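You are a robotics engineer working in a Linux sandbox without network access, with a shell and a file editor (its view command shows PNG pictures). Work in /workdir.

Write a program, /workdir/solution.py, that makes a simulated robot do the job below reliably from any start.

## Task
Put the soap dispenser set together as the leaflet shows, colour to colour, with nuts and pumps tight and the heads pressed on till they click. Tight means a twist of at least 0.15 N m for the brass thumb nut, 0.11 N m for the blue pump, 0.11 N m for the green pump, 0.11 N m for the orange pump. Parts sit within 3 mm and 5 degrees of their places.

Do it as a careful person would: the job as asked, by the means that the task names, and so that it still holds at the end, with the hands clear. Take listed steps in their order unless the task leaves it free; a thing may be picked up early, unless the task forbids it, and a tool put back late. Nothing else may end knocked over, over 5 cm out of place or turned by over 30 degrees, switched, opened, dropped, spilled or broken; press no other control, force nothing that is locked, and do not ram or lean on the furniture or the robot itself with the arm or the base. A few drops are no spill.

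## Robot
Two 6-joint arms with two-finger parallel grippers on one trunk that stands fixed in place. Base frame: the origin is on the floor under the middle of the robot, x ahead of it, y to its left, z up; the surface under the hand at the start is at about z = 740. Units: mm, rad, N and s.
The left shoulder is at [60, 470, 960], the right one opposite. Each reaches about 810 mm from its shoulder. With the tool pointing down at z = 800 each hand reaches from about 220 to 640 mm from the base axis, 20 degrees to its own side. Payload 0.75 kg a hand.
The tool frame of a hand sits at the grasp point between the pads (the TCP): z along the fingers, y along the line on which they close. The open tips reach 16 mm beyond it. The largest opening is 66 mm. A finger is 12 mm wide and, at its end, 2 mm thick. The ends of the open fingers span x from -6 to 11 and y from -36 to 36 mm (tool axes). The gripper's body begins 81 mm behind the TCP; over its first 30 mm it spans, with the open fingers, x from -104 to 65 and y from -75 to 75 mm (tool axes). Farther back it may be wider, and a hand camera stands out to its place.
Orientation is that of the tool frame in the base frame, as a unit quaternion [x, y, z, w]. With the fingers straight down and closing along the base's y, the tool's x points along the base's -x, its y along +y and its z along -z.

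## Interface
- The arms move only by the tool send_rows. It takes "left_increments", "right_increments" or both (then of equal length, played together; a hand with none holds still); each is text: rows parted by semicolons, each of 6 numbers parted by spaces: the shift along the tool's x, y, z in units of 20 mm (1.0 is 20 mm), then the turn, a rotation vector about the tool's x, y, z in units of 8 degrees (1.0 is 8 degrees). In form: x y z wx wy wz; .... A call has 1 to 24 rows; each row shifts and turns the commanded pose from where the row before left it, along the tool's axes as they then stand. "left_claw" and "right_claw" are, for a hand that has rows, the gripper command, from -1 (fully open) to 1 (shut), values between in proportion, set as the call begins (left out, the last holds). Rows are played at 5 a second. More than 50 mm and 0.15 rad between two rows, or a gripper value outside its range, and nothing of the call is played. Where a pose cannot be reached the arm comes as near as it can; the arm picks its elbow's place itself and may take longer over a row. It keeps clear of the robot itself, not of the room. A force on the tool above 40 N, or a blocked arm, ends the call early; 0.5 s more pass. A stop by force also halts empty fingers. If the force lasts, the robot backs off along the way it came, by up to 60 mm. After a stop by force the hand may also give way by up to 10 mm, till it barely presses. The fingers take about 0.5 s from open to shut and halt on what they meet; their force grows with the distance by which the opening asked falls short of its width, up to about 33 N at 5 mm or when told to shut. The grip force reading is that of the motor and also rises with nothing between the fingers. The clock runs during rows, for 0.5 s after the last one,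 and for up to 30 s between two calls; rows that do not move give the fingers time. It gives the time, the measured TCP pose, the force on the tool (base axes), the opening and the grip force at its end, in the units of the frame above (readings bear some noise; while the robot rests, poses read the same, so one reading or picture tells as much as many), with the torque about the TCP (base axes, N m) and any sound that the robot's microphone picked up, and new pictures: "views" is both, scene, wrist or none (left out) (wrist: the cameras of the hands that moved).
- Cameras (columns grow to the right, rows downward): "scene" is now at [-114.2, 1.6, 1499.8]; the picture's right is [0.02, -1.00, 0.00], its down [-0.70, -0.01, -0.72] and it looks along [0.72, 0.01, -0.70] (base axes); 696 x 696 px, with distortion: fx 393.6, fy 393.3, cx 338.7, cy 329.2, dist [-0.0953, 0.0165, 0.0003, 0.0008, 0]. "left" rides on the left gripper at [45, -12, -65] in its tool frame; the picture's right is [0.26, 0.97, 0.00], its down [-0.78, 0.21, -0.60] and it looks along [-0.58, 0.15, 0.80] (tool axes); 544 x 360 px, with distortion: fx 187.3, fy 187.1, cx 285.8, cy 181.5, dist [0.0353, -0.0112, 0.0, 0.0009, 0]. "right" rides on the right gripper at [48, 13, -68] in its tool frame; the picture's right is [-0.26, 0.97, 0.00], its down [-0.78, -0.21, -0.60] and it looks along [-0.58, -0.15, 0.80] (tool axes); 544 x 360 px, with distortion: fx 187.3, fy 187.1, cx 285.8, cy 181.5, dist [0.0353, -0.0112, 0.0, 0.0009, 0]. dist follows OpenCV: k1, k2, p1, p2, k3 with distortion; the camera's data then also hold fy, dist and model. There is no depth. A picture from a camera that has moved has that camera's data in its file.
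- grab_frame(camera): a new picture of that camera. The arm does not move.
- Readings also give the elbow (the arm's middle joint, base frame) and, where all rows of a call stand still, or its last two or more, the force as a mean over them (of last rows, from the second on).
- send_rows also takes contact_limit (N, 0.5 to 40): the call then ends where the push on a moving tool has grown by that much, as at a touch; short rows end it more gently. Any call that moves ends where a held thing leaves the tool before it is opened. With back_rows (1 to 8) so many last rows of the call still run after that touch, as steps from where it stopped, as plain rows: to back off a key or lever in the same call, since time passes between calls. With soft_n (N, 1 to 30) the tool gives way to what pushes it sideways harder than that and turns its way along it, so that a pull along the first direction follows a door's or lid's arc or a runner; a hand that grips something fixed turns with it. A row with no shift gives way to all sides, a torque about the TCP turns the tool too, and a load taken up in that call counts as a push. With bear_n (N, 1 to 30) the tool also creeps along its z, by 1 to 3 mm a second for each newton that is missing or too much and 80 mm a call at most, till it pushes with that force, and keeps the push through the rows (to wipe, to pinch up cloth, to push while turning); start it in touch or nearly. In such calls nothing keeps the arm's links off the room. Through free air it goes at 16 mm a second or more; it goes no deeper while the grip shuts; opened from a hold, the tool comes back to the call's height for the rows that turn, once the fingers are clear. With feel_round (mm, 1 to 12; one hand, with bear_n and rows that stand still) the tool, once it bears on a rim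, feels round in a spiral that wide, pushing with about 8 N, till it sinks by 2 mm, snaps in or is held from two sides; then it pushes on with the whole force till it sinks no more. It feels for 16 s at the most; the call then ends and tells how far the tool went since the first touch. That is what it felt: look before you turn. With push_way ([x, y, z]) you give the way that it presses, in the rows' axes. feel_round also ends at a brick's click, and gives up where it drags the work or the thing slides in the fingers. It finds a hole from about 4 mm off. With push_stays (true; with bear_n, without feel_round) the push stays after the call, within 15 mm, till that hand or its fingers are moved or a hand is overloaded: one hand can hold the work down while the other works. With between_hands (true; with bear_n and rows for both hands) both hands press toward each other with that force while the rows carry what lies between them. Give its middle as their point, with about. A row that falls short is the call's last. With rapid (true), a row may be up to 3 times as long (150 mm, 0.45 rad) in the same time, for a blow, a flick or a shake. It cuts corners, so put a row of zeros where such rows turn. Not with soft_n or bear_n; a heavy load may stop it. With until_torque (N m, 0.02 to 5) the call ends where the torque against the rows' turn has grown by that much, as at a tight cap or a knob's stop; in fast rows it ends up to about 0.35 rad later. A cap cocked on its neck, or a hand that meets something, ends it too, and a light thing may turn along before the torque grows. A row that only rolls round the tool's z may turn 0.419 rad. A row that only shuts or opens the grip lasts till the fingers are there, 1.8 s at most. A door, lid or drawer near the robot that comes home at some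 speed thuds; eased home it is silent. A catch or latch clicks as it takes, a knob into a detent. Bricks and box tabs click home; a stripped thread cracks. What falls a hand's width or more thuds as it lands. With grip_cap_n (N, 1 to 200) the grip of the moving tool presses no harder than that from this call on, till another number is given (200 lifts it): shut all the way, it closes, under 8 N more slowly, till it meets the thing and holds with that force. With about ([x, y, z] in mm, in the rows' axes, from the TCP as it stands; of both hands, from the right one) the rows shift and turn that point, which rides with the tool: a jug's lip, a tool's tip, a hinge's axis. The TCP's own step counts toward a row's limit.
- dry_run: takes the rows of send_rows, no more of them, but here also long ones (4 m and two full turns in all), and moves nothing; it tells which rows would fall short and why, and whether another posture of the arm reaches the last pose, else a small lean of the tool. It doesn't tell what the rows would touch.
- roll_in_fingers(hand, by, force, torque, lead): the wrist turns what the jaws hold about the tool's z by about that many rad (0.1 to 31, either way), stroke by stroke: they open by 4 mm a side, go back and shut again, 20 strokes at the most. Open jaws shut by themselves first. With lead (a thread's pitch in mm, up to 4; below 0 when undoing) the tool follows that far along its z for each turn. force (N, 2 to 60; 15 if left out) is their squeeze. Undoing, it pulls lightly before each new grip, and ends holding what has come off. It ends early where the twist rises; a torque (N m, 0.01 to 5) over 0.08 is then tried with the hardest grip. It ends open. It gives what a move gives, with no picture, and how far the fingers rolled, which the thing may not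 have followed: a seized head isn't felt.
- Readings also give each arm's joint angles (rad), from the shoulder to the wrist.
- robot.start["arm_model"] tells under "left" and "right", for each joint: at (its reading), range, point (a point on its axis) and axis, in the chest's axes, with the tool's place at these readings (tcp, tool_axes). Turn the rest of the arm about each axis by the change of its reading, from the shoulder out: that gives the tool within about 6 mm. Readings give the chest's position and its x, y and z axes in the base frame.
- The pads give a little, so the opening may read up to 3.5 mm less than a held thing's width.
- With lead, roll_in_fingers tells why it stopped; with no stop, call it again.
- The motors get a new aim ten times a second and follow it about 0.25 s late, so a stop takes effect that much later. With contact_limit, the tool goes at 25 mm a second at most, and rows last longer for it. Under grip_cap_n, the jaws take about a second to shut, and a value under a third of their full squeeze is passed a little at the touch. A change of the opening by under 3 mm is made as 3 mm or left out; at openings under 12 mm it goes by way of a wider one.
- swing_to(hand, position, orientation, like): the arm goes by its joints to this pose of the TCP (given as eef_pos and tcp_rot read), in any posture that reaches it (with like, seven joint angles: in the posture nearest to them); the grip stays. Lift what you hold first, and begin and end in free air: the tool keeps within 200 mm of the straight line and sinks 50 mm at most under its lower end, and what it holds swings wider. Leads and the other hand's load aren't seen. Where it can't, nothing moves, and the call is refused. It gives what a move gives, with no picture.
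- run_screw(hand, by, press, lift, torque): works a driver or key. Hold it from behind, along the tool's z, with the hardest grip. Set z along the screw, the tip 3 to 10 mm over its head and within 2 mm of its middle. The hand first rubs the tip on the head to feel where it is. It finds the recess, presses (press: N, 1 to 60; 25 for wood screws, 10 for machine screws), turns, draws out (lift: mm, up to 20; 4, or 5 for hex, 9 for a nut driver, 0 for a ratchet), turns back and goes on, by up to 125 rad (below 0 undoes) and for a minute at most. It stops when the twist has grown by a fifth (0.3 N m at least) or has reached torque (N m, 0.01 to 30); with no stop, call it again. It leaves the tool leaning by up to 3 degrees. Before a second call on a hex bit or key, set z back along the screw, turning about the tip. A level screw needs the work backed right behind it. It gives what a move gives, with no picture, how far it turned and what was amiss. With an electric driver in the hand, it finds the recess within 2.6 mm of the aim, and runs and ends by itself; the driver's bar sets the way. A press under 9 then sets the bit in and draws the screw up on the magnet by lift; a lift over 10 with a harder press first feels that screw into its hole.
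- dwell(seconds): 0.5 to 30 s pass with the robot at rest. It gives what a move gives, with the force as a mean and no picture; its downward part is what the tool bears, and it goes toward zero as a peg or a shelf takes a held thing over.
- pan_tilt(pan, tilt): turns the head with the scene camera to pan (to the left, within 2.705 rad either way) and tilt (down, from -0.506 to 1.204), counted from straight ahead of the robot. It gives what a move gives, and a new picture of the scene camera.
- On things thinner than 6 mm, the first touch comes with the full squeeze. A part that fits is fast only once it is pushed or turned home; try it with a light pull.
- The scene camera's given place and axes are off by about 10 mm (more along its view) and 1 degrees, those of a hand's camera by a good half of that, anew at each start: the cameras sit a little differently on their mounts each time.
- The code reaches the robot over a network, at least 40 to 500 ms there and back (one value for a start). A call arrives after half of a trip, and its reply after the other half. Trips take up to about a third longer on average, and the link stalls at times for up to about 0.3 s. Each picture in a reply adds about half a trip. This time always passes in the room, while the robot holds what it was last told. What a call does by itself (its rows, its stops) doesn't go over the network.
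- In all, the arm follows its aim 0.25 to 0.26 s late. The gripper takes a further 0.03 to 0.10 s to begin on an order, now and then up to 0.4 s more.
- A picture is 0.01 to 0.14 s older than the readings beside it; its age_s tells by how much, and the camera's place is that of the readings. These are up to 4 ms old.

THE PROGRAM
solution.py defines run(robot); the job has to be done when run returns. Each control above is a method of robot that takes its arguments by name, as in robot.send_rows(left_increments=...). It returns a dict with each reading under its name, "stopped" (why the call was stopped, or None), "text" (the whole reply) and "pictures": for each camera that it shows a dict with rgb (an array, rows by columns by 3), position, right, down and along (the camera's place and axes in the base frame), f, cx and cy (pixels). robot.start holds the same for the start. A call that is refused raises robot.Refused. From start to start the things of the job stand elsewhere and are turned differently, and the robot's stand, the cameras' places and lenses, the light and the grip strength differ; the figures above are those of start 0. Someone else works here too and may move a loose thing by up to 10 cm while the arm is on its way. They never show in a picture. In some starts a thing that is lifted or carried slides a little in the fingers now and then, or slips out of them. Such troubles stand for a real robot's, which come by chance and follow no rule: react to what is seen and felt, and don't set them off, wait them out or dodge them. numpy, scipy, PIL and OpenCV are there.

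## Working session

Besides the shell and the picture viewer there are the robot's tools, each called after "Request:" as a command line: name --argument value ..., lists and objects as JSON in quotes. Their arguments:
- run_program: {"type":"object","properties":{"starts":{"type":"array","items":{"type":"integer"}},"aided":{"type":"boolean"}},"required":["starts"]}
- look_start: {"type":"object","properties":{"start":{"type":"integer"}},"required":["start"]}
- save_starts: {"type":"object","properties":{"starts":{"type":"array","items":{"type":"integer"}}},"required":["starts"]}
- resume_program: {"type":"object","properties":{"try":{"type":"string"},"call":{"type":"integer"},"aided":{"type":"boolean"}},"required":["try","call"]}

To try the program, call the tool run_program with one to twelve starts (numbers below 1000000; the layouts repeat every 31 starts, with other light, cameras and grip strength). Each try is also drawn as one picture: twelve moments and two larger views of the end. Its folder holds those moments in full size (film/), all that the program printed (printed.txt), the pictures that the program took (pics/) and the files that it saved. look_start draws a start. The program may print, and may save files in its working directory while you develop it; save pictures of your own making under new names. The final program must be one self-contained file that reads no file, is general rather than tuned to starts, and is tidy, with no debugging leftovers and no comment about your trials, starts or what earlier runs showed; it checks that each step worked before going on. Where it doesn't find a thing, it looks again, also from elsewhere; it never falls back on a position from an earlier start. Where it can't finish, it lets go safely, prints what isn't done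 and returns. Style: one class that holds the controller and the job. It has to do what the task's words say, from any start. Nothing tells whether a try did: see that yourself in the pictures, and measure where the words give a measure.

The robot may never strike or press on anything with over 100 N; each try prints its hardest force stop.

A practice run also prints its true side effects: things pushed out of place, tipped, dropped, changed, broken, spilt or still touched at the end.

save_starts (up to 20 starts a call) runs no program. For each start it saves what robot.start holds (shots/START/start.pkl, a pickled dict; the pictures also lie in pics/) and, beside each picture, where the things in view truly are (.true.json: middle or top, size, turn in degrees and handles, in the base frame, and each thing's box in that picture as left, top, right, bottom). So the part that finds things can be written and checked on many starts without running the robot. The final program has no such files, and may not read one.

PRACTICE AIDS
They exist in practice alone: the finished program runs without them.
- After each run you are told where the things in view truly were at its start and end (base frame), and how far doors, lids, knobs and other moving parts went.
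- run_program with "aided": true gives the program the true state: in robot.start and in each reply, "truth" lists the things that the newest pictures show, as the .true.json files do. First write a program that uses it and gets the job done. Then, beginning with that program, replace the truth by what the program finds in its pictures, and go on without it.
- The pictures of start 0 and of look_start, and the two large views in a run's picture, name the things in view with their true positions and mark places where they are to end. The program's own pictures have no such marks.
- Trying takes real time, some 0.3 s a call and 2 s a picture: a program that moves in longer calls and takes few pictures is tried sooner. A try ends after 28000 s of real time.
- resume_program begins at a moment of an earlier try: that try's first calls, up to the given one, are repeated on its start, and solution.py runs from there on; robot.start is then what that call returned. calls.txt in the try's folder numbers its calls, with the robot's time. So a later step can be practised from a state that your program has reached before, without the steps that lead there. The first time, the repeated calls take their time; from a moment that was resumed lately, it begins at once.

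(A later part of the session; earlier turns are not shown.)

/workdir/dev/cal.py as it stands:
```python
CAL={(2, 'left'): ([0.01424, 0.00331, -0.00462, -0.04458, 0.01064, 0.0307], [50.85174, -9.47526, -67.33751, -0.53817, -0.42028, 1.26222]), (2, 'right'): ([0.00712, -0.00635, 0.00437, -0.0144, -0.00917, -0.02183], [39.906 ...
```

```bash
cd /workdir && cat src/g_handling.py
```

```text
    # ---- taking things up and putting them down

    def refit(self, name, views, spread=None, least=0.35):
        """Fits a thing anew to views from near by; False if it isn't seen where it was thought to be."""
        thing = self.things[name]
        if spread is None and (thing.shape.kind not in RESTING or thing.shape is BAR):
            spread = (4, 4, 0.8, 0.002, 0.002, 0.02)
        T = thing.T
        if name in self.fitted or thing.shape.kind not in RESTING:
            height = self.seat_of(name)[2, 3] - self.sunk[name] if name in self.fitted else TABLE
            T = pose(rot_z(heading(T)), np.r_[T[:2, 3], height])
        fit = fit_part(views, thing.shape, T, spread, reaches=(9, 6, 4, 3, 2),
                       blockers=self.obstacles(name, *self.lost))
        if fit.share > least:
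            self.place(name, fit.T)
        return fit.share > least

    def sight(self, name, views):
        """Refits a thing that has to be there, and first the stand if it is fitted to that."""
        if name in self.fitted:
            self.sight("stand", views)
        if not self.refit(name, views, (1.5, 1.5, 2, 0.01, 0.01, 0.1) if name in self.fitted else None):
            self.lost.add(name)
            raise Setback(f"the {name} isn't where it was")

    def withdraw(self, hand):
        """Draws the hand, with what it holds, out into the open."""
        arm, T = self.arms[hand], self.target(hand)
        ways = ways_up(T) if arm.held else ways_back(T)
        way = way_out(hand, arm.goal, self.balls(hand), self.obstacles(), ways)
        for stop in way.stops if way else [shifted(T, ways[0][0])]:
            self.slide(hand, stop, 10)

    def ranked(self, moves):
        """Moves from the best to the worst; those like one that has gone wrong cost more."""
        for move in moves:
            move.cost += 3 * sum(move.hand == bad.hand and np.abs(move.q - bad.q).max() < 0.35 for bad in self.failed)
        return sorted(moves, key=lambda move: move.cost)

    def reach_for(self, name, move):
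        """Brings the open hand round a thing, correcting by sight."""
        hand, thing, self.trying = move.hand, self.things[name], move
        self.park(OTHER[hand])
        self.set_gap(hand, move.opening)
        self.travel(hand, move.entry.q)
        views = [self.look(hand)]
        self.sight(name, views)
        for stop in move.entry.stops[-2::-1]:
            self.slide(hand, thing.T @ inverse(move.T) @ stop, 10)
            views.append(self.look(hand))
            self.sight(name, views)
        for other, neighbour in self.things.items():
            near = np.linalg.norm(apply(neighbour.T, neighbour.shape.corners) - thing.T[:3, 3], axis=1).min() < 110
            if near and other not in (name, "leaflet", *self.fitted) and name not in self.fitted:
                self.refit(other, views)
        way = straight(self.target(hand), thing.T @ move.grasp, 8)
        if clearance(hand_balls(move.opening), np.array(way), self.obstacles()).min() < 0.3:
            raise Setback(f"there is no room to take the {name} that way")
        self.follow(hand, way)
        self.settle(hand, 1.2, 3)

    def take(self, name, move):
        """Grips a thing and measures how it sits in the fingers."""
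        hand, arm, thing = move.hand, self.arms[move.hand], self.things[name]
        self.reach_for(name, move)
        self.set_gap(hand, 0, grip_cap_n=FULL_GRIP)
        arm.held, arm.grip = name, inverse(self.tool(hand)) @ thing.T
        arm.grip[1, 3] -= apply(arm.grip, apply(move.grasp, PAD))[1]
        arm.hold = Record(width=move.width, opening=move.opening, fits=move.fits, grip=arm.grip, swell=None)
        return self.look(hand)

    def pick_up(self, name, move):
        self.take(name, move)
        self.withdraw(move.hand)
        self.look(move.hand)

    def let_go(self, hand):
        """Takes the strain off the arm and opens the fingers."""
        arm = self.arms[hand]
        self.things[arm.held].T, arm.held = self.tool(hand) @ arm.grip, None
        self.play(hand, [self.joints(hand)] * 2, push=NO_PUSH)
        self.set_gap(hand, arm.hold.opening)

    def hold_table(self, hand):
        """The grip that a hand has, as a table of grasps."""
        arm = self.arms[hand]
        row = Record(pose=inverse(arm.grip), width=arm.hold.width, opening=arm.hold.opening, cost=0, fits=arm.hold.fits)
        return table_of(self.things[arm.held].shape.kind, [row])

    def stopover(self, hand, later=None):
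        """The best way to lay the held part down, to be taken up anew or later on."""
        name = self.arms[hand].held
        thing, things, hold = self.things[name], self.obstacles(), self.hold_table(hand)
        places = [(0, self.homes[name])] if thing.shape is BAR else free_places(thing.shape, thing.T, things + (later or []), self.area)
        fittings = fitting_costs(thing.shape, self.goals(name), later or things)
        stops = stopovers(thing.shape, places, [(hand, hold, 0)], fittings, later or things)
        return first_free(self.ranked(put_moves(hand, hold, stops, things, 40, DETOUR)), thing.shape, things)

    def lay_down(self, move):
        hand, arm, self.trying = move.hand, self.arms[move.hand], move
        name = arm.held
        self.travel(hand, move.lift.q)
        self.look(hand)
        for stop in move.lift.stops[-2::-1]:
            self.slide(hand, stop, 10)
        tool = move.T @ inverse(arm.grip)
        lowest = apply(move.T, self.things[name].shape.corners)[:, 2].min()
        self.slide(hand, shifted(tool, (max(lowest, TABLE) - lowest - 1.5) * UP), 6)
        self.let_go(hand)
        self.withdraw(hand)
        self.things[name].T = move.T
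        self.sight(name, [self.look(hand)])

    # ---- fitting the parts

    def support_of(self, name):
        colour, kind = name.split()
        return {"pump": colour + " bottle", "head": colour + " pump"}.get(kind, "stand")

    def seat_of(self, name):
        """Where a part sits before it is tightened or pressed; pumps and heads go by what bears them."""
        seat = self.things["stand"].T @ pose(None, (0, *SEATS[name]))
        support = self.support_of(name)
        if support in self.fitted:
            bearer = self.things[support]
            seat[:2, 3] = apply(bearer.T, (0, 0, bearer.shape.high[2]))[:2]
        return seat

    def goals(self, name):
        """The poses in which a part may be seated, each with a cost. A head can be turned to the front afterwards."""
        seat = self.seat_of(name)
        if SHAPES[name].kind != "head":
            return [(0, seat)]
        return [(abs(turn) / 120, seat @ pose(rot_z(np.radians(180 + turn)))) for turn in range(-180, 180, 30)]

    def fitting(self, hand):
        """The best way to bring the held part down onto its seat."""
        name = self.arms[hand].held
        hold, lift = self.hold_table(hand), LIFT[SHAPES[name].kind]
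        for move in self.ranked(put_moves(hand, hold, self.goals(name), self.obstacles(), lift, hold.fitting)):
            tool = forward(hand, move.q)
            move.rise = joint_path(hand, straight(tool, shifted(tool, (lift + 10) * UP), 15), move.q)
            if move.rise:
                return move
        return None

    def peck(self, hand, goal, hover, stirred, entered, radius, turn):
        """Lifts the tool, lowers it toward a goal, stirs, and lowers it on."""
        start, above = self.target(hand), shifted(goal, hover * UP)
        stops = [start, shifted(start, max(above[2, 3] - start[2, 3], 0) * UP), above, shifted(goal, stirred * UP)]
        poses = [T for a, b, step in zip(stops, stops[1:], (6, 8, 3)) for T in straight(a, b, step)]
        for a in np.arange(1, 9) * np.pi / 4:
            stir = radius * min(a / 1.5, 1) * np.array([np.cos(a), np.sin(a), 0])
            poses.append(shifted(turned_about(stops[-1], apply(goal, PAD), turn * np.sin(2 * a)), stir))
        self.follow(hand, poses + straight(stops[-1], shifted(goal, min(entered - 3, stirred) * UP), 3))

    def seat(self, name, move):
        """Sets the held part on its counterpart by sight, and feels for the mouth where it is caught."""
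        hand, arm, kind = move.hand, self.arms[move.hand], SHAPES[name].kind
        spin, self.trying = pose(rot_z(heading(inverse(self.seat_of(name)) @ move.T))), move

        def goal():
            return self.seat_of(name) @ spin @ inverse(arm.grip)

        def miss():
            return (self.tool(hand) @ arm.grip)[:3, 3] - self.seat_of(name)[:3, 3]

        self.travel(hand, move.rise[-1])
        views = [self.look(hand)]
        self.sight(self.support_of(name), views)
        for hover, stirred, entered in MOUTHS[kind]:
            for count in range(15):
                if count % 3 == 0:
                    self.slide(hand, shifted(goal(), hover * UP), 8)
                    views = views[-2:] + [self.look(hand)]
                    self.sight(self.support_of(name), views)
                radius, turn = STIRS[kind]
                aside = 0.55 * radius * np.sqrt(count) * np.array([np.cos(2.4 * count), np.sin(2.4 * count), 0])
                self.peck(hand, shifted(goal(), aside), hover, stirred, entered, radius, turn)
                if miss()[2] < entered:
                    break
            else:
                self.slide(hand, shifted(self.target(hand), (LIFT[kind] - miss()[2]) * UP), 8)
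                raise Setback(f"the {name} doesn't go in")
        for _ in range(3):
            self.slide(hand, shifted(goal(), miss() * [1, 1, 0] - 2.5 * UP), 4)
            if miss()[2] < 2:
                break
            self.peck(hand, self.target(hand), 0, 0, 3, *STIRS[kind])
        self.let_go(hand)
        self.fitted.append(name)
        self.things[name].T, self.sunk[name] = self.seat_of(name) @ spin, 0.0
        self.leave(hand, name)

    def sits(self, name, views):
        """Whether a part is seen to sit upright in its place."""
        seen = self.refit("stand", views) and self.refit(name, views, (1, 1, 5, 0.03, 0.03, 0.1))
        off = self.things[name].T[:3, 3] - self.seat_of(name)[:3, 3] + self.sunk[name] * UP
        return seen and np.abs(off).max() < 3.5 and lean(self.things[name].T) < 5

    def leave(self, hand, name):
        """Draws the open hand back from a fitted part, and checks that it sits right."""
        self.withdraw(hand)
        if not self.sits(name, [self.look(hand)]):
            self.lost.add(name)
            raise Setback(f"the {name} doesn't seem to sit right")

    # ---- turning and pressing

    def swing_round(self, hand, axis, angle, step=0.14, **options):
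        """Turns the tool about the vertical through a point, and tells how far it got."""
        start = self.target(hand)
        turns = np.linspace(0, angle, int(abs(angle) / step) + 2)[1:]
        self.follow(hand, [turned_about(start, axis, turn) for turn in turns], **options)
        return angle / 2 + wrap(heading(self.target(hand) @ inverse(start)) - angle / 2)

    def best_turn(self, name, angles):
        thing, things = self.things[name], self.obstacles(name)
        move = first_free(self.ranked(turn_moves(thing.shape, thing.T, angles, things)), thing.shape, things, False)
        if move is None:
            raise Setback(f"no hand can turn the {name}")
        return move

    def tighten(self, name):
        """Runs a nut or pump down with a light grip till it is snug, then turns it slowly till the twist is reached."""
        thing, thread = self.things[name], THREADS[SHAPES[name].kind]
        move = self.best_turn(name, [-LONG_STROKE])
        hand, stops, turned = move.hand, 0, 0.0
        self.reach_for(name, move)
        while turned < 4 * np.pi * thread.travel / thread.pitch:
            self.centre_on(name, move)
            self.set_gap(hand, 0, grip_cap_n=thread.firm if stops else thread.light)
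            stroke = max(move.angle, -SHORT_STROKE) if stops else move.angle
            angle = self.swing_round(hand, thing.T[:3, 3], stroke, SHORT_STROKE / 23.5 if stops else 0.14,
                                     until_torque=thread.tight if stops else SNUG)
            stops = stops + 1 if self.reading["stopped"] else 0
            turned -= angle
            self.sunk[name] = min(self.sunk[name] - angle * thread.pitch / (2 * np.pi), thread.travel)
            if stops > 2 and angle > -0.3:
                return self.finish_turning(name, move)
            self.set_gap(hand, move.opening)
            self.swing_round(hand, thing.T[:3, 3], -angle)
        raise Setback(f"the {name} doesn't get tight")

    def centre_on(self, name, move):
        """Sets the open hand on a part's axis, a little toward where the stand began, so that it doesn't wander."""
        hand, thing = move.hand, self.things[name]
        self.sight(name, [self.look(hand)])
        thing.T = pose(move.T[:3, :3], np.r_[thing.T[:2, 3], self.seat_of(name)[2, 3] - self.sunk[name]])
        home = apply(self.homes["stand"] @ inverse(self.things["stand"].T), thing.T[:3, 3]) - thing.T[:3, 3]
        self.slide(hand, shifted(thing.T @ move.grasp, np.clip(0.2 * home, -1.5, 1.5) * [1, 1, 0]), 5)

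    def finish_turning(self, name, move):
        """Lets go of a tight part. A pump has turned its bottle to the end of its play, which is taken back."""
        hand, thing = move.hand, self.things[name]
        if thing.shape.kind == "pump":
            self.swing_round(hand, thing.T[:3, 3], BOTTLE_PLAY, 0.02)
        self.set_gap(hand, move.opening)
        self.sunk[name] = THREADS[thing.shape.kind].travel
        thing.T[2, 3] = self.seat_of(name)[2, 3] - self.sunk[name]
        self.leave(hand, name)

    def askew(self, name):
        """The turn that brings a head's spout to the front."""
        return wrap(heading(self.things["stand"].T) + np.pi - heading(self.things[name].T))

    def press_on(self, name):
        """Turns a head's spout to the front and presses the head down till it clicks."""
        thing = self.things[name]
        for _ in range(5):
            angle = self.askew(name)
            move = self.best_turn(name, [angle, angle - 2 * np.pi * np.sign(angle)])
            hand = move.hand
            self.take(name, move)
            self.swing_round(hand, thing.T[:3, 3], move.angle)
            for _ in range(3):
                self.sight("stand", [self.look(hand)])
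                if not np.radians(1.2) < abs(self.askew(name)) < np.radians(15):
                    break
                self.swing_round(hand, thing.T[:3, 3], self.askew(name))
            clicked = abs(self.askew(name)) < np.radians(2.5) and any(self.press(hand, force) for force in (23, 28, 33, 38))
            self.let_go(hand)
            if clicked:
                self.sunk[name] = SNAP_TRAVEL
            self.leave(hand, name)
            if clicked:
                return
        raise Setback(f"the {name} doesn't click")

    def press(self, hand, force):
        """Presses straight down and eases off again in one move; True if that made a click."""
        pushes = np.outer([0.2, 0.4, 0.6, 0.7, 0.8, 0.9, 1, 1, 1, 0.8, 0.6, 0.4, 0.2, 0, 0], [0, 0, -force, 0, 0, 0])
        down = joint_path(hand, [shifted(self.tool(hand), -3 * UP)], self.arms[hand].goal)
        try:
            self.play(hand, down * len(pushes), push=pushes)
        except Setback as setback:
            print(setback)
        return "snap" in self.reading["text"]
```

```bash
cd /workdir && cat src/h_job.py; cat mk.py dev/trace.py dev/ed.py dev/s.sh dev/v.py
```

```text
    # ---- the job

    def holder_of(self, name):
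        return next((hand for hand, arm in self.arms.items() if arm.held == name), None)

    def best_pick(self, name, later=None):
        thing, things = self.things[name], self.obstacles(name)
        return first_free(self.ranked(pick_moves(thing.shape, thing.T, self.goals(name), things, later, self.area)),
                          thing.shape, things)

    def fetch(self, name, later=None):
        """Gets a part into a hand, unless it is in one."""
        for _ in range(4):
            if self.holder_of(name):
                return self.holder_of(name)
            move = self.best_pick(name, later)
            if move:
                self.pick_up(name, move)
            else:
                self.make_way(name)
        raise Setback(f"the {name} can't be got at")

    def make_way(self, name):
        """Moves the thing that keeps the hands from a part."""
        thing = self.things[name]
        gains = {}
        for other in [other for other in ORDER + list(DRAGS) if other != name and other not in self.fitted]:
            room = clearance(part_balls(thing.shape), thing.T[None], [self.things[other]], floor=0, ample=140)[0]
            if room < 140 and not (other == "stand" and self.fitted):
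                gains[other] = min(pick_cost(thing.shape, thing.T, self.obstacles(name, other)), 50) + room / 30
        for other in sorted(gains, key=gains.get):
            if other in DRAGS:
                move = self.best_drag(other, self.freeing_goals(other, name))
                if move:
                    self.dragged.setdefault(other, self.things[other].T)
                    return self.drag(other, move)
            elif self.best_pick(other, self.obstacles(other)):
                return self.set_aside(other, self.obstacles(other))
        raise Setback(f"the {name} can't be got at")

    def freeing_goals(self, name, part):
        """Where to drag a fixture so that a part can be taken, the best place first."""
        fixture, thing, goals = self.things[name], self.things[part], []
        for far in DRAGS[name].distances:
            for goal in drag_goals(fixture, far, DRAGS[name].turns, self.obstacles(name), self.area):
                motion = goal @ inverse(fixture.T)
                after = {key: Record(shape=other.shape, T=motion @ other.T) if key == name or rides_on(fixture, other) else other
                         for key, other in self.things.items()}
                cost = pick_cost(thing.shape, after.pop(part).T, list(after.values()))
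                goals.append((cost + far / 50 + 2 * abs(heading(motion)), goal))
            if sum(cost < 9 for cost, _ in goals) > 2:
                break
        return [goal for cost, goal in sorted(goals, key=lambda entry: entry[0])[:25] if np.isfinite(cost)]

    def best_drag(self, name, goals):
        """The grasp that drags a fixture to the first of some goals that an arm can bring it to."""
        fixture, things = self.things[name], self.obstacles(name)
        for goal in goals:
            move = first_free(self.ranked(drag_moves(fixture, goal, things)), fixture.shape, things, False)
            if move:
                move.goal = goal
                return move
        return None

    def drag(self, name, move):
        """Drags a fixture over the table, with what lies on it."""
        hand, fixture = move.hand, self.things[name]
        riders = [key for key in ORDER if rides_on(fixture, self.things[key])]
        self.take(name, move)
        start, hold = fixture.T, inverse(fixture.T) @ self.target(hand)
        goal = pose(rot_z(heading(move.goal @ inverse(start))) @ start[:3, :3], np.r_[move.goal[:2, 3], start[2, 3]])
        self.follow(hand, [T @ hold for T in straight(start, goal, 6)])
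        self.let_go(hand)
        for key in riders:
            self.things[key].T = fixture.T @ inverse(start) @ self.things[key].T
        self.lost.update(riders)
        self.withdraw(hand)
        self.sight(name, [self.look(hand)])
        for key in riders:
            self.search(key)

    def put_back(self, name):
        """Drags a fixture that was in the way back to where it stood."""
        fixture, home = self.things[name], self.dragged[name]
        if np.linalg.norm((fixture.T - home)[:2, 3]) > 30 or abs(heading(home @ inverse(fixture.T))) > np.radians(15):
            goals = [shifted(home, way) for way in [0, *ring(10, 10, 0, sides=8), *ring(22, 22, 0, sides=8)]]
            move = self.best_drag(name, (goal for goal in goals if sweeps_clear(fixture, goal, self.obstacles(name))))
            if move is None:
                raise Setback(f"the {name} can't be put back")
            self.drag(name, move)
            self.put_back(name)

    def set_aside(self, name, later):
        move = self.stopover(self.fetch(name, later), later)
        if move is None:
            raise Setback(f"there is no place for the {name}")
        self.lay_down(move)

    def keep_in_reach(self, name):
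        """Frees a part, and moves it if it could not be got at any more once the bottles and the bar are in."""
        thing = self.things[name]

        def later():
            return [Record(shape=other.shape, T=self.seat_of(key) if key in ORDER[:4] else other.T)
                    for key, other in self.things.items() if key != name]

        if not self.holder_of(name) and np.isinf(pick_cost(thing.shape, thing.T, self.obstacles(name))):
            self.make_way(name)
        if self.holder_of(name) or (pick_cost(thing.shape, thing.T, later())
                                    > min(max(pick_cost(thing.shape, thing.T, self.obstacles(name)) + 3, 8), 99)):
            self.set_aside(name, later())

    def fit(self, name):
        """Seats a part, by way of the table where the first grip won't do, and makes it fast."""
        for _ in range(5):
            if name in self.fitted:
                break
            hand = self.fetch(name)
            direct = self.fitting(hand)
            detour = None if direct and direct.cost < DETOUR + 5 else self.stopover(hand)
            if direct and (detour is None or direct.cost < detour.cost):
                self.seat(name, direct)
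            elif detour:
                self.lay_down(detour)
        if name not in self.fitted:
            raise Setback(f"the {name} can't be brought to its place")
        kind = SHAPES[name].kind
        if kind in THREADS:
            self.tighten(name)
        elif kind == "head":
            self.press_on(name)
        self.done.append(name)

    def recover(self):
        """After a setback: notes what isn't held any more, draws back, and looks for what has got away."""
        for hand, arm in self.arms.items():
            if arm.held:
                self.play(hand, [arm.goal] * 3, push=NO_PUSH)
                self.things[arm.held].T = self.tool(hand) @ arm.grip
                if self.is_empty(hand):
                    self.lost.add(arm.held)
                    arm.held = None
                elif arm.held in self.fitted or arm.held not in ORDER:
                    self.let_go(hand)
            if np.abs(arm.goal - PARKED).max() > 0.05:
                if not arm.held and self.gap(hand) < OPEN - 3:
                    self.set_gap(hand, self.gap(hand) + SLACK)
                self.withdraw(hand)
        for name in sorted(self.lost, key=list(SHAPES).index):
            self.search(name)

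    def attempt(self, step, *arguments):
        """Runs a step, and after a setback again."""
        self.failed = []
        for count in range(8):
            try:
                if count:
                    self.recover()
                return step(*arguments)
            except Setback as setback:
                print(setback)
                self.failed += [self.trying] if self.trying else []
        raise Setback("that went wrong too often")

    def work(self):
        self.attempt(self.survey)
        for name in ORDER[4:]:
            self.attempt(self.keep_in_reach, name)
        for name in ORDER:
            self.attempt(self.fit, name)
        for name in self.dragged:
            self.attempt(self.put_back, name)
        for hand in HANDS:
            self.park(hand)
#!/usr/bin/env python3
"""mk.py [KEY=val ...] [from=RUN:tagpart] : builds the traced solution.py;  mk.py final : the plain one"""
import sys,glob,base64,zlib,re
src=''.join(open(f).read() for f in sorted(glob.glob('/workdir/src/[a-y]_*.py')))
if sys.argv[1:]==['final']: open('/workdir/solution.py','w').write(src+open('/workdir/src/z_run.py').read()); sys.exit()
head='\n'; tail=''
for a in sys.argv[1:]:
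    k,v=a.split('=',1)
    if k=='from':
        run,tag=v.split(':'); d=glob.glob('/workdir/runs/'+run+'*')[0]; f=sorted(glob.glob(d+'/state_*'+tag+'*.pkl'))[0]; t=float(f.split('state_')[1].split('_')[0])
        calls=[l.split() for l in open(d+'/calls.txt')]; n=[c[0] for c in calls if c[0].isdigit() and abs(float(c[1])-t)<.11]
        print('resume',d.split('/')[-1],'call',n,f.split('/')[-1]); head+='STATE=%r\n'%base64.b64encode(zlib.compress(open(f,'rb').read()))
    elif k=='with': tail+=open(v).read()
    else: head+='%s=%s\n'%(k,v)
open('/workdir/solution.py','w').write(src+head+open('/workdir/dev/trace.py').read()+tail)

import pickle, time, traceback, base64, zlib
np.set_printoptions(suppress=True,linewidth=200,precision=1)
_print=print; _tf=open('trace.txt','w')
def print(*a,**k):
    _print(*[('SETBACK %s'%x if isinstance(x,Exception) else x) for x in a],file=_tf,flush=True)
STATE=globals().get('STATE'); STOP=globals().get('STOP'); TRIES=globals().get('TRIES',1); SHOTS=globals().get('SHOTS',())
SHN={id(v):k for k,v in {**SHAPES,'leaflet':LEAFLET,'rest':REST}.items()}
SHI={**SHAPES,'leaflet':LEAFLET,'rest':REST}
LOG=[]; CTX=['']; FITS=[]
def tname(n):
    c,k=(n.split()+[''])[:2]
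    return {'bottle':c+' dispenser bottle','nut':'brass thumb nut','head':c+' pump head'}.get(k,{'stand':'dispenser stand','rest':'bar rest'}.get(n,n))
def wrapfit(f,tag):
    def g(views,shape,*a,**k):
        fit=f(views,shape,*a,**k)
        if CTX[0]: FITS.append((tag,fit.share,fit.swell))
        if CTX[0] and ('all' in SHOTS or shape.kind in SHOTS or (fit.share<.4 and CTX[0]!='near')):
            v=views if tag=='grip' else views[-1]; c=Record(**vars(v)); c.layers={}; c.match=None; c.rgb=v.rgb.clip(0,255).round().astype('uint8')
            LOG.append(dict(tag=tag,ctx=CTX[0],view=c,shape=SHN[id(shape)],T=fit.T,share=fit.share,args=[x for x in a if isinstance(x,np.ndarray)],time=CTX[1]))
        return fit
    return g
fit_grip=wrapfit(fit_grip,'grip'); _fit_part=fit_part
class Stop(Exception): pass
class Dev(Assembler):
    def __init__(s,robot):
        super().__init__(robot); s.truth=[]; s.t0=time.time(); s.depth=0; s.calls=0
        if STATE:
            d=pickle.loads(zlib.decompress(base64.b64decode(STATE)))
            for t in d['things'].values(): t.shape=SHI[t.shape]
            vars(s).update(d)
            for t in s.things.values(): t.T[:3,:3]=Rotation.from_matrix(t.T[:3,:3]).as_matrix()
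    def p(s,*a): print('%4.0f'%s.reading['time'],' '*s.depth+str(a[0]),*a[1:],flush=True)
    def note(s,r):
        if r.get('truth'): s.truth=r['truth']
        if 'time' in r:
            ex=[l for l in r['text'].split('\n') if ('leant' in l or 'heard' in l or 'touch' in l)]
            if ex: print('     !',*ex)
        return super().note(r)
    def true(s,name,near=None):
        c=[t for t in s.truth if t['name']==tname(name)]
        if not c: return None
        near=s.things[name].T[:3,3] if near is None else near
        return min(c,key=lambda t:np.linalg.norm(np.array(t['centre'])-near))
    def err(s,name):
        t=s.true(name)
        if t is None: return '?'
        th=s.things[name]; sh=STAND if th.shape.kind=='stand' else th.shape
        return '%s l%.0f/%s'%(apply(th.T,(sh.low+sh.high)/2)-t['centre'],lean(th.T),t['tilt'])
    def rel(s,name):
        t,st=s.true(name),s.true('stand')
        if t is None or st is None: return '?'
        R=rot_z(np.radians(st['yaw']+90)); return '%s yaw %s tilt %s stand %s %s'%(R.T@(np.array(t['centre'])-st['centre'])+[0,-SEATS[name][0],63],t['yaw']-st['yaw'],t['tilt'],st['centre'][:2],st['yaw'])
    def checkpoint(s,tag):
        d={k:v for k,v in vars(s).items() if k not in('robot','reading','truth','t0','depth','calls')}
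        d['things']={k:Record(**{**vars(t),'shape':SHN[id(t.shape)]}) for k,t in s.things.items()}
        pickle.dump(d,open('state_%07.1f_%s.pkl'%(s.reading['time'],tag.replace(' ','_')),'wb'))
    def measure_grip(s,hand,view):
        CTX[:]=['grip',s.reading['time']]; a=s.arms[hand]; g=a.grip; n=a.held
        try: super().measure_grip(hand,view)
        finally:
            CTX[0]=''; d=to_vector(pose(None,-PAD)@a.grip@inverse(g)@pose(None,PAD))
            s.p('grip %.2f/%.1f gap %.1f'%(*FITS[-1][1:],s.gap(hand)),'d',d[:3],np.degrees(d[3:]).round(),'err',s.err(n))
    def refit(s,name,views,*a,**k):
        global fit_part
        CTX[:]=['near' if name!=getattr(s,'subject','') and name!='stand' else 'refit',s.reading['time']]; fit_part=wrapfit(_fit_part,'part'); T=s.things[name].T
        try: ok=super().refit(name,views,*a,**k)
        finally: CTX[0]=''; fit_part=_fit_part
        if not getattr(s,'quiet',0) or not ok: s.p('refit',name,'%.2f/%.1f'%FITS[-1][1:],'d',s.things[name].T[:3,3]-T[:3,3],'err',s.err(name))
        return ok
    def peck(s,hand,goal,*a):
        super().peck(hand,goal,*a); n=s.arms[hand].held
        s.p('peck',(s.tool(hand)@s.arms[hand].grip)[:3,3]-s.seat_of(n)[:3,3])
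    def swing_round(s,hand,axis,angle,*a,**o):
        r=super().swing_round(hand,axis,angle,*a,**o)
        if 'until_torque' in o and (s.reading['stopped'] or o['until_torque']>SNUG) or not s.quiet or (0<angle<.2): s.p('turn %.0f/%.0f %s gap %.1f/%.0f'%(np.degrees(r),np.degrees(angle),o.get('until_torque',''),s.gap(hand),s.reading[hand+'_finger_force']),s.rel(s.subject),(s.true(s.subject.split()[0]+' bottle') or {}).get('yaw',''))
        return r
    def attempt(s,step,*a):
        tag=step.__name__+' '+(a[0] if a and isinstance(a[0],str) else '')
        if s.things and not (s.fitted and 'keep' in tag) and not (a and a[0] in s.done): s.checkpoint(tag)
        if STOP and STOP in tag: raise Stop
        if TRIES==1: return step(*a)
        return super().attempt(step,*a)
    def recover(s):
        s.checkpoint('recover'); super().recover()
    def survey(s):
        if not s.homes: super().survey()
    def keep_in_reach(s,name):
        if not s.fitted: super().keep_in_reach(name)
    def fit(s,name):
        if name not in s.done: super().fit(name); s.p('DONE',name,s.rel(name),'real %.0f'%(time.time()-s.t0))
def mv(m): return '%s c%.0f w%d tilt%.0f e%.2f%s'%(m.hand,m.cost,m.width,180-lean(forward(m.hand,m.q)),m.q[2],' turn%.0f'%np.degrees(m.angle) if hasattr(m,'angle') else '')
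def traced(name):
    f=getattr(Dev,name)
    def g(s,*a,**k):
        s.p(name.upper(),*[x if isinstance(x,(str,int)) else mv(x) for x in a if isinstance(x,(str,int)) or hasattr(x,'cost')]); s.depth+=1
        if a and isinstance(a[0],str) and a[0] in s.things: s.subject=a[0]
        q=getattr(s,'quiet',0); s.quiet=name=='tighten'
        try: return f(s,*a,**k)
        finally: s.depth-=1; s.quiet=q
    g.__name__=name; setattr(Dev,name,g)
for n in ('reach_for','seat','lay_down','tighten','press_on','search','make_way','recover','leave','press','drag','put_back'):
    if hasattr(Dev,n): traced(n)
def run(robot):
    x=Dev(robot)
    try: x.work()
    except Stop: pass
    except Exception: print(''.join(traceback.format_exc().splitlines(True)[-9:]))
    finally:
        _print(len(x.done),'done; real %.0f'%(time.time()-x.t0)); x.checkpoint('end'); pickle.dump(LOG[-150:],open('log.pkl','wb'))
def sub(path, old, new, count=1):
    path=path if '/' in path else __import__('glob').glob('/workdir/src/'+path+'*.py')[0]
    s=open(path).read(); assert old in s, (path, old); assert count!=1 or s.count(old)==1, ('many',path,old); open(path,'w').write(s.replace(old,new))
def swap(path, start, end, new):
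    path=path if '/' in path else __import__('glob').glob('/workdir/src/'+path+'*.py')[0]
    s=open(path).read(); a=s.index(start); b=s.index(end,a+1) if end else len(s); open(path,'w').write(s[:a]+new+s[b:])
#!/bin/bash
# s.sh RUN.. : setbacks and endings
for r in "$@"; do for d in /workdir/runs/${r}_*; do echo "== $(basename $d) done $(grep -c ' DONE' $d/trace.txt) last $(grep -E '^ *[0-9]+ ' $d/trace.txt | tail -1 | awk '{print $1}')"
awk '/^ *[0-9]+ /{t=$1} /^ *[0-9]+ +(REACH_FOR|SEAT|LAY_DOWN|TIGHTEN|PRESS_ON|DRAG|SEARCH|LEAVE)/{c=$2" "$3" "$4} /SETBACK|Error|^ +! /{print "  ",t,c,"|",substr($0,1,130)}' $d/trace.txt | grep -v 'heard: snap' | head -${N:-8}; done; done
exec(open('/workdir/dev/off.py').read())
SHI={**SHAPES,'leaflet':LEAFLET,'rest':REST}
def state(run,tag='end'):
    d=pickle.load(open(sorted(glob.glob('/workdir/runs/'+run+'*/state_*'+tag+'*.pkl'))[-1],'rb'))
    for t in d['things'].values(): t.shape=SHI[t.shape]
    return Record(**d)
def logs(run):
    Lg=load(run); thaw([e['view'] for e in Lg]); return Lg
def pic(e,scale=1.0,crop=False):
    v=e['view']; tag='%.0f %s %s %.2f'%(e['time'],e['tag'],e['shape'],e['share'])
    return draw(v,SHI[e['shape']],e['T'],size=crop,pad=30,tag=tag) if crop else overlay(v,[(SHI[e['shape']],e['T'])],scale,tag)
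if __name__=='__main__' and len(sys.argv)>2 and sys.argv[0].endswith('v.py'):
    # v.py RUN 'python filter on e' [crop px] [max]
    Lg=[e for e in logs(sys.argv[1]) if eval(sys.argv[2],dict(e=e,t=e['time'],**e))]; crop=int(sys.argv[3]) if len(sys.argv)>3 else 0
    Lg=Lg[-int(sys.argv[4]) if len(sys.argv)>4 else -6:]; grid([pic(e,1.0,crop) for e in Lg],min(len(Lg),1200//crop if crop else 2))
```

```bash
cd /workdir && N=14 dev/s.sh 047 | cut -c1-150; cat dev/off.py
```

```text
== 047_start0 done 3 last 483
   268 REACH_FOR orange bottle | SETBACK the right arm has no free way
   419 SEAT neck bar | SETBACK the stand isn't where it was
   483 SEAT neck bar | ValueError: not enough values to unpack (expected 4, got 0)
== 047_start12 done 5 last 2445
   370 REACH_FOR neck bar | SETBACK the left arm stopped: stopped in row 6 (left hand): the held thing left the tool; the commanded pose is now the me
   1241 REACH_FOR right nut | SETBACK the stand isn't where it was
   1330 REACH_FOR right nut | SETBACK the right nut doesn't get tight
   1838 REACH_FOR right nut | SETBACK the stand isn't where it was
   2118 REACH_FOR right nut | SETBACK the right nut doesn't get tight
   2441 REACH_FOR right nut | SETBACK the right arm can't follow its way
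   2442 REACH_FOR right nut | SETBACK the right arm can't follow its way
   2444 REACH_FOR right nut | SETBACK the right arm can't follow its way
   2445 REACH_FOR right nut | SETBACK the right arm can't follow its way
   2445 REACH_FOR right nut | RuntimeError: that went wrong too often
== 047_start2 done 3 last 1189
   401 SEAT blue bottle | SETBACK the stand isn't where it was
   514 SEAT neck bar | SETBACK the stand isn't where it was
   576 SEAT neck bar | SETBACK the stand isn't where it was
   643 SEAT neck bar | SETBACK the left arm stopped: stopped in row 23 (left hand): the held thing left the tool; the commanded pose is now the measur
   780 REACH_FOR orange pump | SETBACK the orange pump isn't where it was
   900 REACH_FOR blue pump | SETBACK the blue pump isn't in the fingers
   981 REACH_FOR blue pump | SETBACK the blue pump isn't in the fingers
   1182 LAY_DOWN right c8 | SETBACK the neck bar can't be got at
   1189 LAY_DOWN right c8 | SETBACK the neck bar can't be got at
   1189 LAY_DOWN right c8 | RuntimeError: that went wrong too often
== 047_start3 done 4 last 1601
   399 SEAT neck bar | SETBACK the stand isn't where it was
   456 SEAT neck bar | SETBACK the stand isn't where it was
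   518 SEAT neck bar | SETBACK the stand isn't where it was
   686 LAY_DOWN left c7 | SETBACK the neck bar can't be brought to its place
   803 LAY_DOWN left c8 | SETBACK the neck bar can't be brought to its place
   1149 REACH_FOR left nut | SETBACK the left arm stopped: stopped in row 5 (left hand): the held thing left the tool; the commanded pose is now the m
   1187 REACH_FOR left nut | SETBACK the left arm stopped: stopped in row 16 (left hand): the held thing left the tool; the commanded pose is now the 
   1219 REACH_FOR left nut | SETBACK the left arm stopped: stopped in row 4 (left hand): the held thing left the tool; the commanded pose is now the m
   1262 LEAVE left left | SETBACK the left nut doesn't seem to sit right
   1450 REACH_FOR left nut | SETBACK the left arm stopped: stopped in row 20 (left hand): the held thing left the tool; the commanded pose is now the 
   1480 REACH_FOR left nut | SETBACK the left arm stopped: stopped in row 2 (left hand): the held thing left the tool; the commanded pose is now the m
   1518 REACH_FOR left nut | SETBACK the left arm stopped: stopped in row 3 (left hand): the held thing left the tool; the commanded pose is now the m
   1601 REACH_FOR left nut | SETBACK the left arm stopped: stopped in row 20 (left hand): the held thing left the tool; the commanded pose is now the 
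   1601 REACH_FOR left nut | RuntimeError: that went wrong too often
== 047_start4 done 3 last 1365
   530 SEAT neck bar | SETBACK the stand isn't where it was
   568 SEAT neck bar | SETBACK the stand isn't where it was
   710 SEAT neck bar | SETBACK the stand isn't where it was
   995 LAY_DOWN left c7 | SETBACK the neck bar can't be brought to its place
   1146 LAY_DOWN left c7 | SETBACK the neck bar can't be brought to its place
   1298 LAY_DOWN left c7 | SETBACK the neck bar can't be brought to its place
   1330 SEAT neck bar | SETBACK the stand isn't where it was
   1365 SEAT neck bar | SETBACK the stand isn't where it was
   1365 SEAT neck bar | RuntimeError: that went wrong too often
== 047_start6 done 3 last 865
   382 SEAT neck bar | SETBACK the stand isn't where it was
   445 SEAT neck bar | SETBACK the stand isn't where it was
   451 SEARCH stand  | SETBACK the right arm stopped: stopped (right hand): the force on the tool passed its limit at 40 N (the readings are from afte
   630 LAY_DOWN left c7 | SETBACK the neck bar can't be brought to its place
   659 SEAT neck bar | SETBACK the stand isn't where it was
   729 SEAT neck bar | SETBACK the stand isn't where it was
   795 SEAT neck bar | SETBACK the stand isn't where it was
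   865 SEAT neck bar | SETBACK the stand isn't where it was
   865 SEAT neck bar | RuntimeError: that went wrong too often
== 047_start7 done 5 last 1450
   808 REACH_FOR left nut | SETBACK the left arm stopped: stopped in row 7 (left hand): the held thing left the tool; the commanded pose is now the me
   1101 REACH_FOR left nut | SETBACK the left arm stopped: stopped in row 5 (left hand): the held thing left the tool; the commanded pose is now the m
   1189 SEAT right nut | SETBACK the stand isn't where it was
   1243 SEAT right nut | SETBACK the left arm can't swing: it found no way there; nothing moved
   1259 SEAT right nut | SETBACK the left arm can't swing: it found no way there; nothing moved
   1446 LAY_DOWN left c8 | SETBACK the right nut can't be brought to its place
   1446 LAY_DOWN left c8 | SETBACK the left arm can't follow its way
   1448 LAY_DOWN left c8 | SETBACK the left arm can't follow its way
   1449 LAY_DOWN left c8 | SETBACK the left arm can't follow its way
   1450 LAY_DOWN left c8 | SETBACK the left arm can't follow its way
   1450 LAY_DOWN left c8 | RuntimeError: that went wrong too often
== 047_start9 done 4 last 755
   306 LEAVE left green | SETBACK the green bottle doesn't seem to sit right
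   722 REACH_FOR left nut | SETBACK the left arm stopped: stopped in row 6 (left hand): the held thing left the tool; the commanded pose is now the me
   738 TIGHTEN left nut | SETBACK no hand can turn the left nut
   743 TIGHTEN left nut | SETBACK no hand can turn the left nut
   748 TIGHTEN left nut | SETBACK no hand can turn the left nut
   752 TIGHTEN left nut | SETBACK no hand can turn the left nut
   752 TIGHTEN left nut | SETBACK the left arm can't follow its way
   754 TIGHTEN left nut | SETBACK the left arm can't follow its way
   755 TIGHTEN left nut | SETBACK the left arm can't follow its way
   755 TIGHTEN left nut | RuntimeError: that went wrong too often
import pickle,sys,glob,time,json
for f in sorted(glob.glob('/workdir/src/[a-y]_*.py')): pass
exec(''.join(open(f).read() for f in sorted(glob.glob('/workdir/src/[a-y]_*.py')))+open('/workdir/dev/cal.py').read()+open('/workdir/dev/lab.py').read())
np.set_printoptions(suppress=True,linewidth=190,precision=2)
def load(run): return pickle.load(open(glob.glob('/workdir/runs/'+run+'*/log.pkl')[0],'rb'))
def thaw(V):
    for v in V: v.rgb=v.rgb.astype('float32'); v.layers={}
    return V
def truth(start): return json.load(open(glob.glob('/workdir/shots/%d/pics/*scene.true.json'%start)[0]))['things']
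def image(v): return (255*(v.rgb[...,::-1].clip(0,255)/255)**.8).astype('uint8')
def overlay(v,items,scale=1.25,tag=''):
    im=cv2.resize(image(v),None,fx=scale,fy=scale,interpolation=cv2.INTER_CUBIC)
    for s,T in items:
        try: P,px,n,c=outline(v,s,T,spacing=3)
        except ValueError: continue
        for p in ((px+.5)*scale-.5).round().astype(int): cv2.circle(im,tuple(map(int,p)),0,(255,0,255),-1)
    cv2.putText(im,tag,(5,14),0,.5,(0,0,255)); return im
def draw(v,s,T,scale=3,pad=15,size=None,tag=''):
    P,px,n,c=outline(v,s,T,spacing=2); im=image(v)
    if not len(px): return np.zeros((10,10,3),'uint8')
    a=np.maximum(px.min(0)-pad,0).astype(int); b=(px.max(0)+pad).astype(int); im=im[a[1]:b[1],a[0]:b[0]]
    if size: scale=size/max(im.shape[:2])
    im=cv2.resize(im,None,fx=scale,fy=scale,interpolation=cv2.INTER_CUBIC)
    for p in ((px-a+.5)*scale-.5).round().astype(int): cv2.circle(im,tuple(map(int,p)),0,(255,0,255),-1)
    cv2.putText(im,tag,(3,12),0,.4,(0,0,255)); return im
def grid(ims,n,out='/workdir/v/m.png'):
    ims=list(ims); h=max(i.shape[0] for i in ims); w=max(i.shape[1] for i in ims)
    ims=[np.pad(i,((0,h-i.shape[0]),(0,w-i.shape[1]),(0,0))) for i in ims]; ims+=[ims[0]*0]*(-len(ims)%n)
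    cv2.imwrite(out,np.vstack([np.hstack(ims[i:i+n]) for i in range(0,len(ims),n)]))
```

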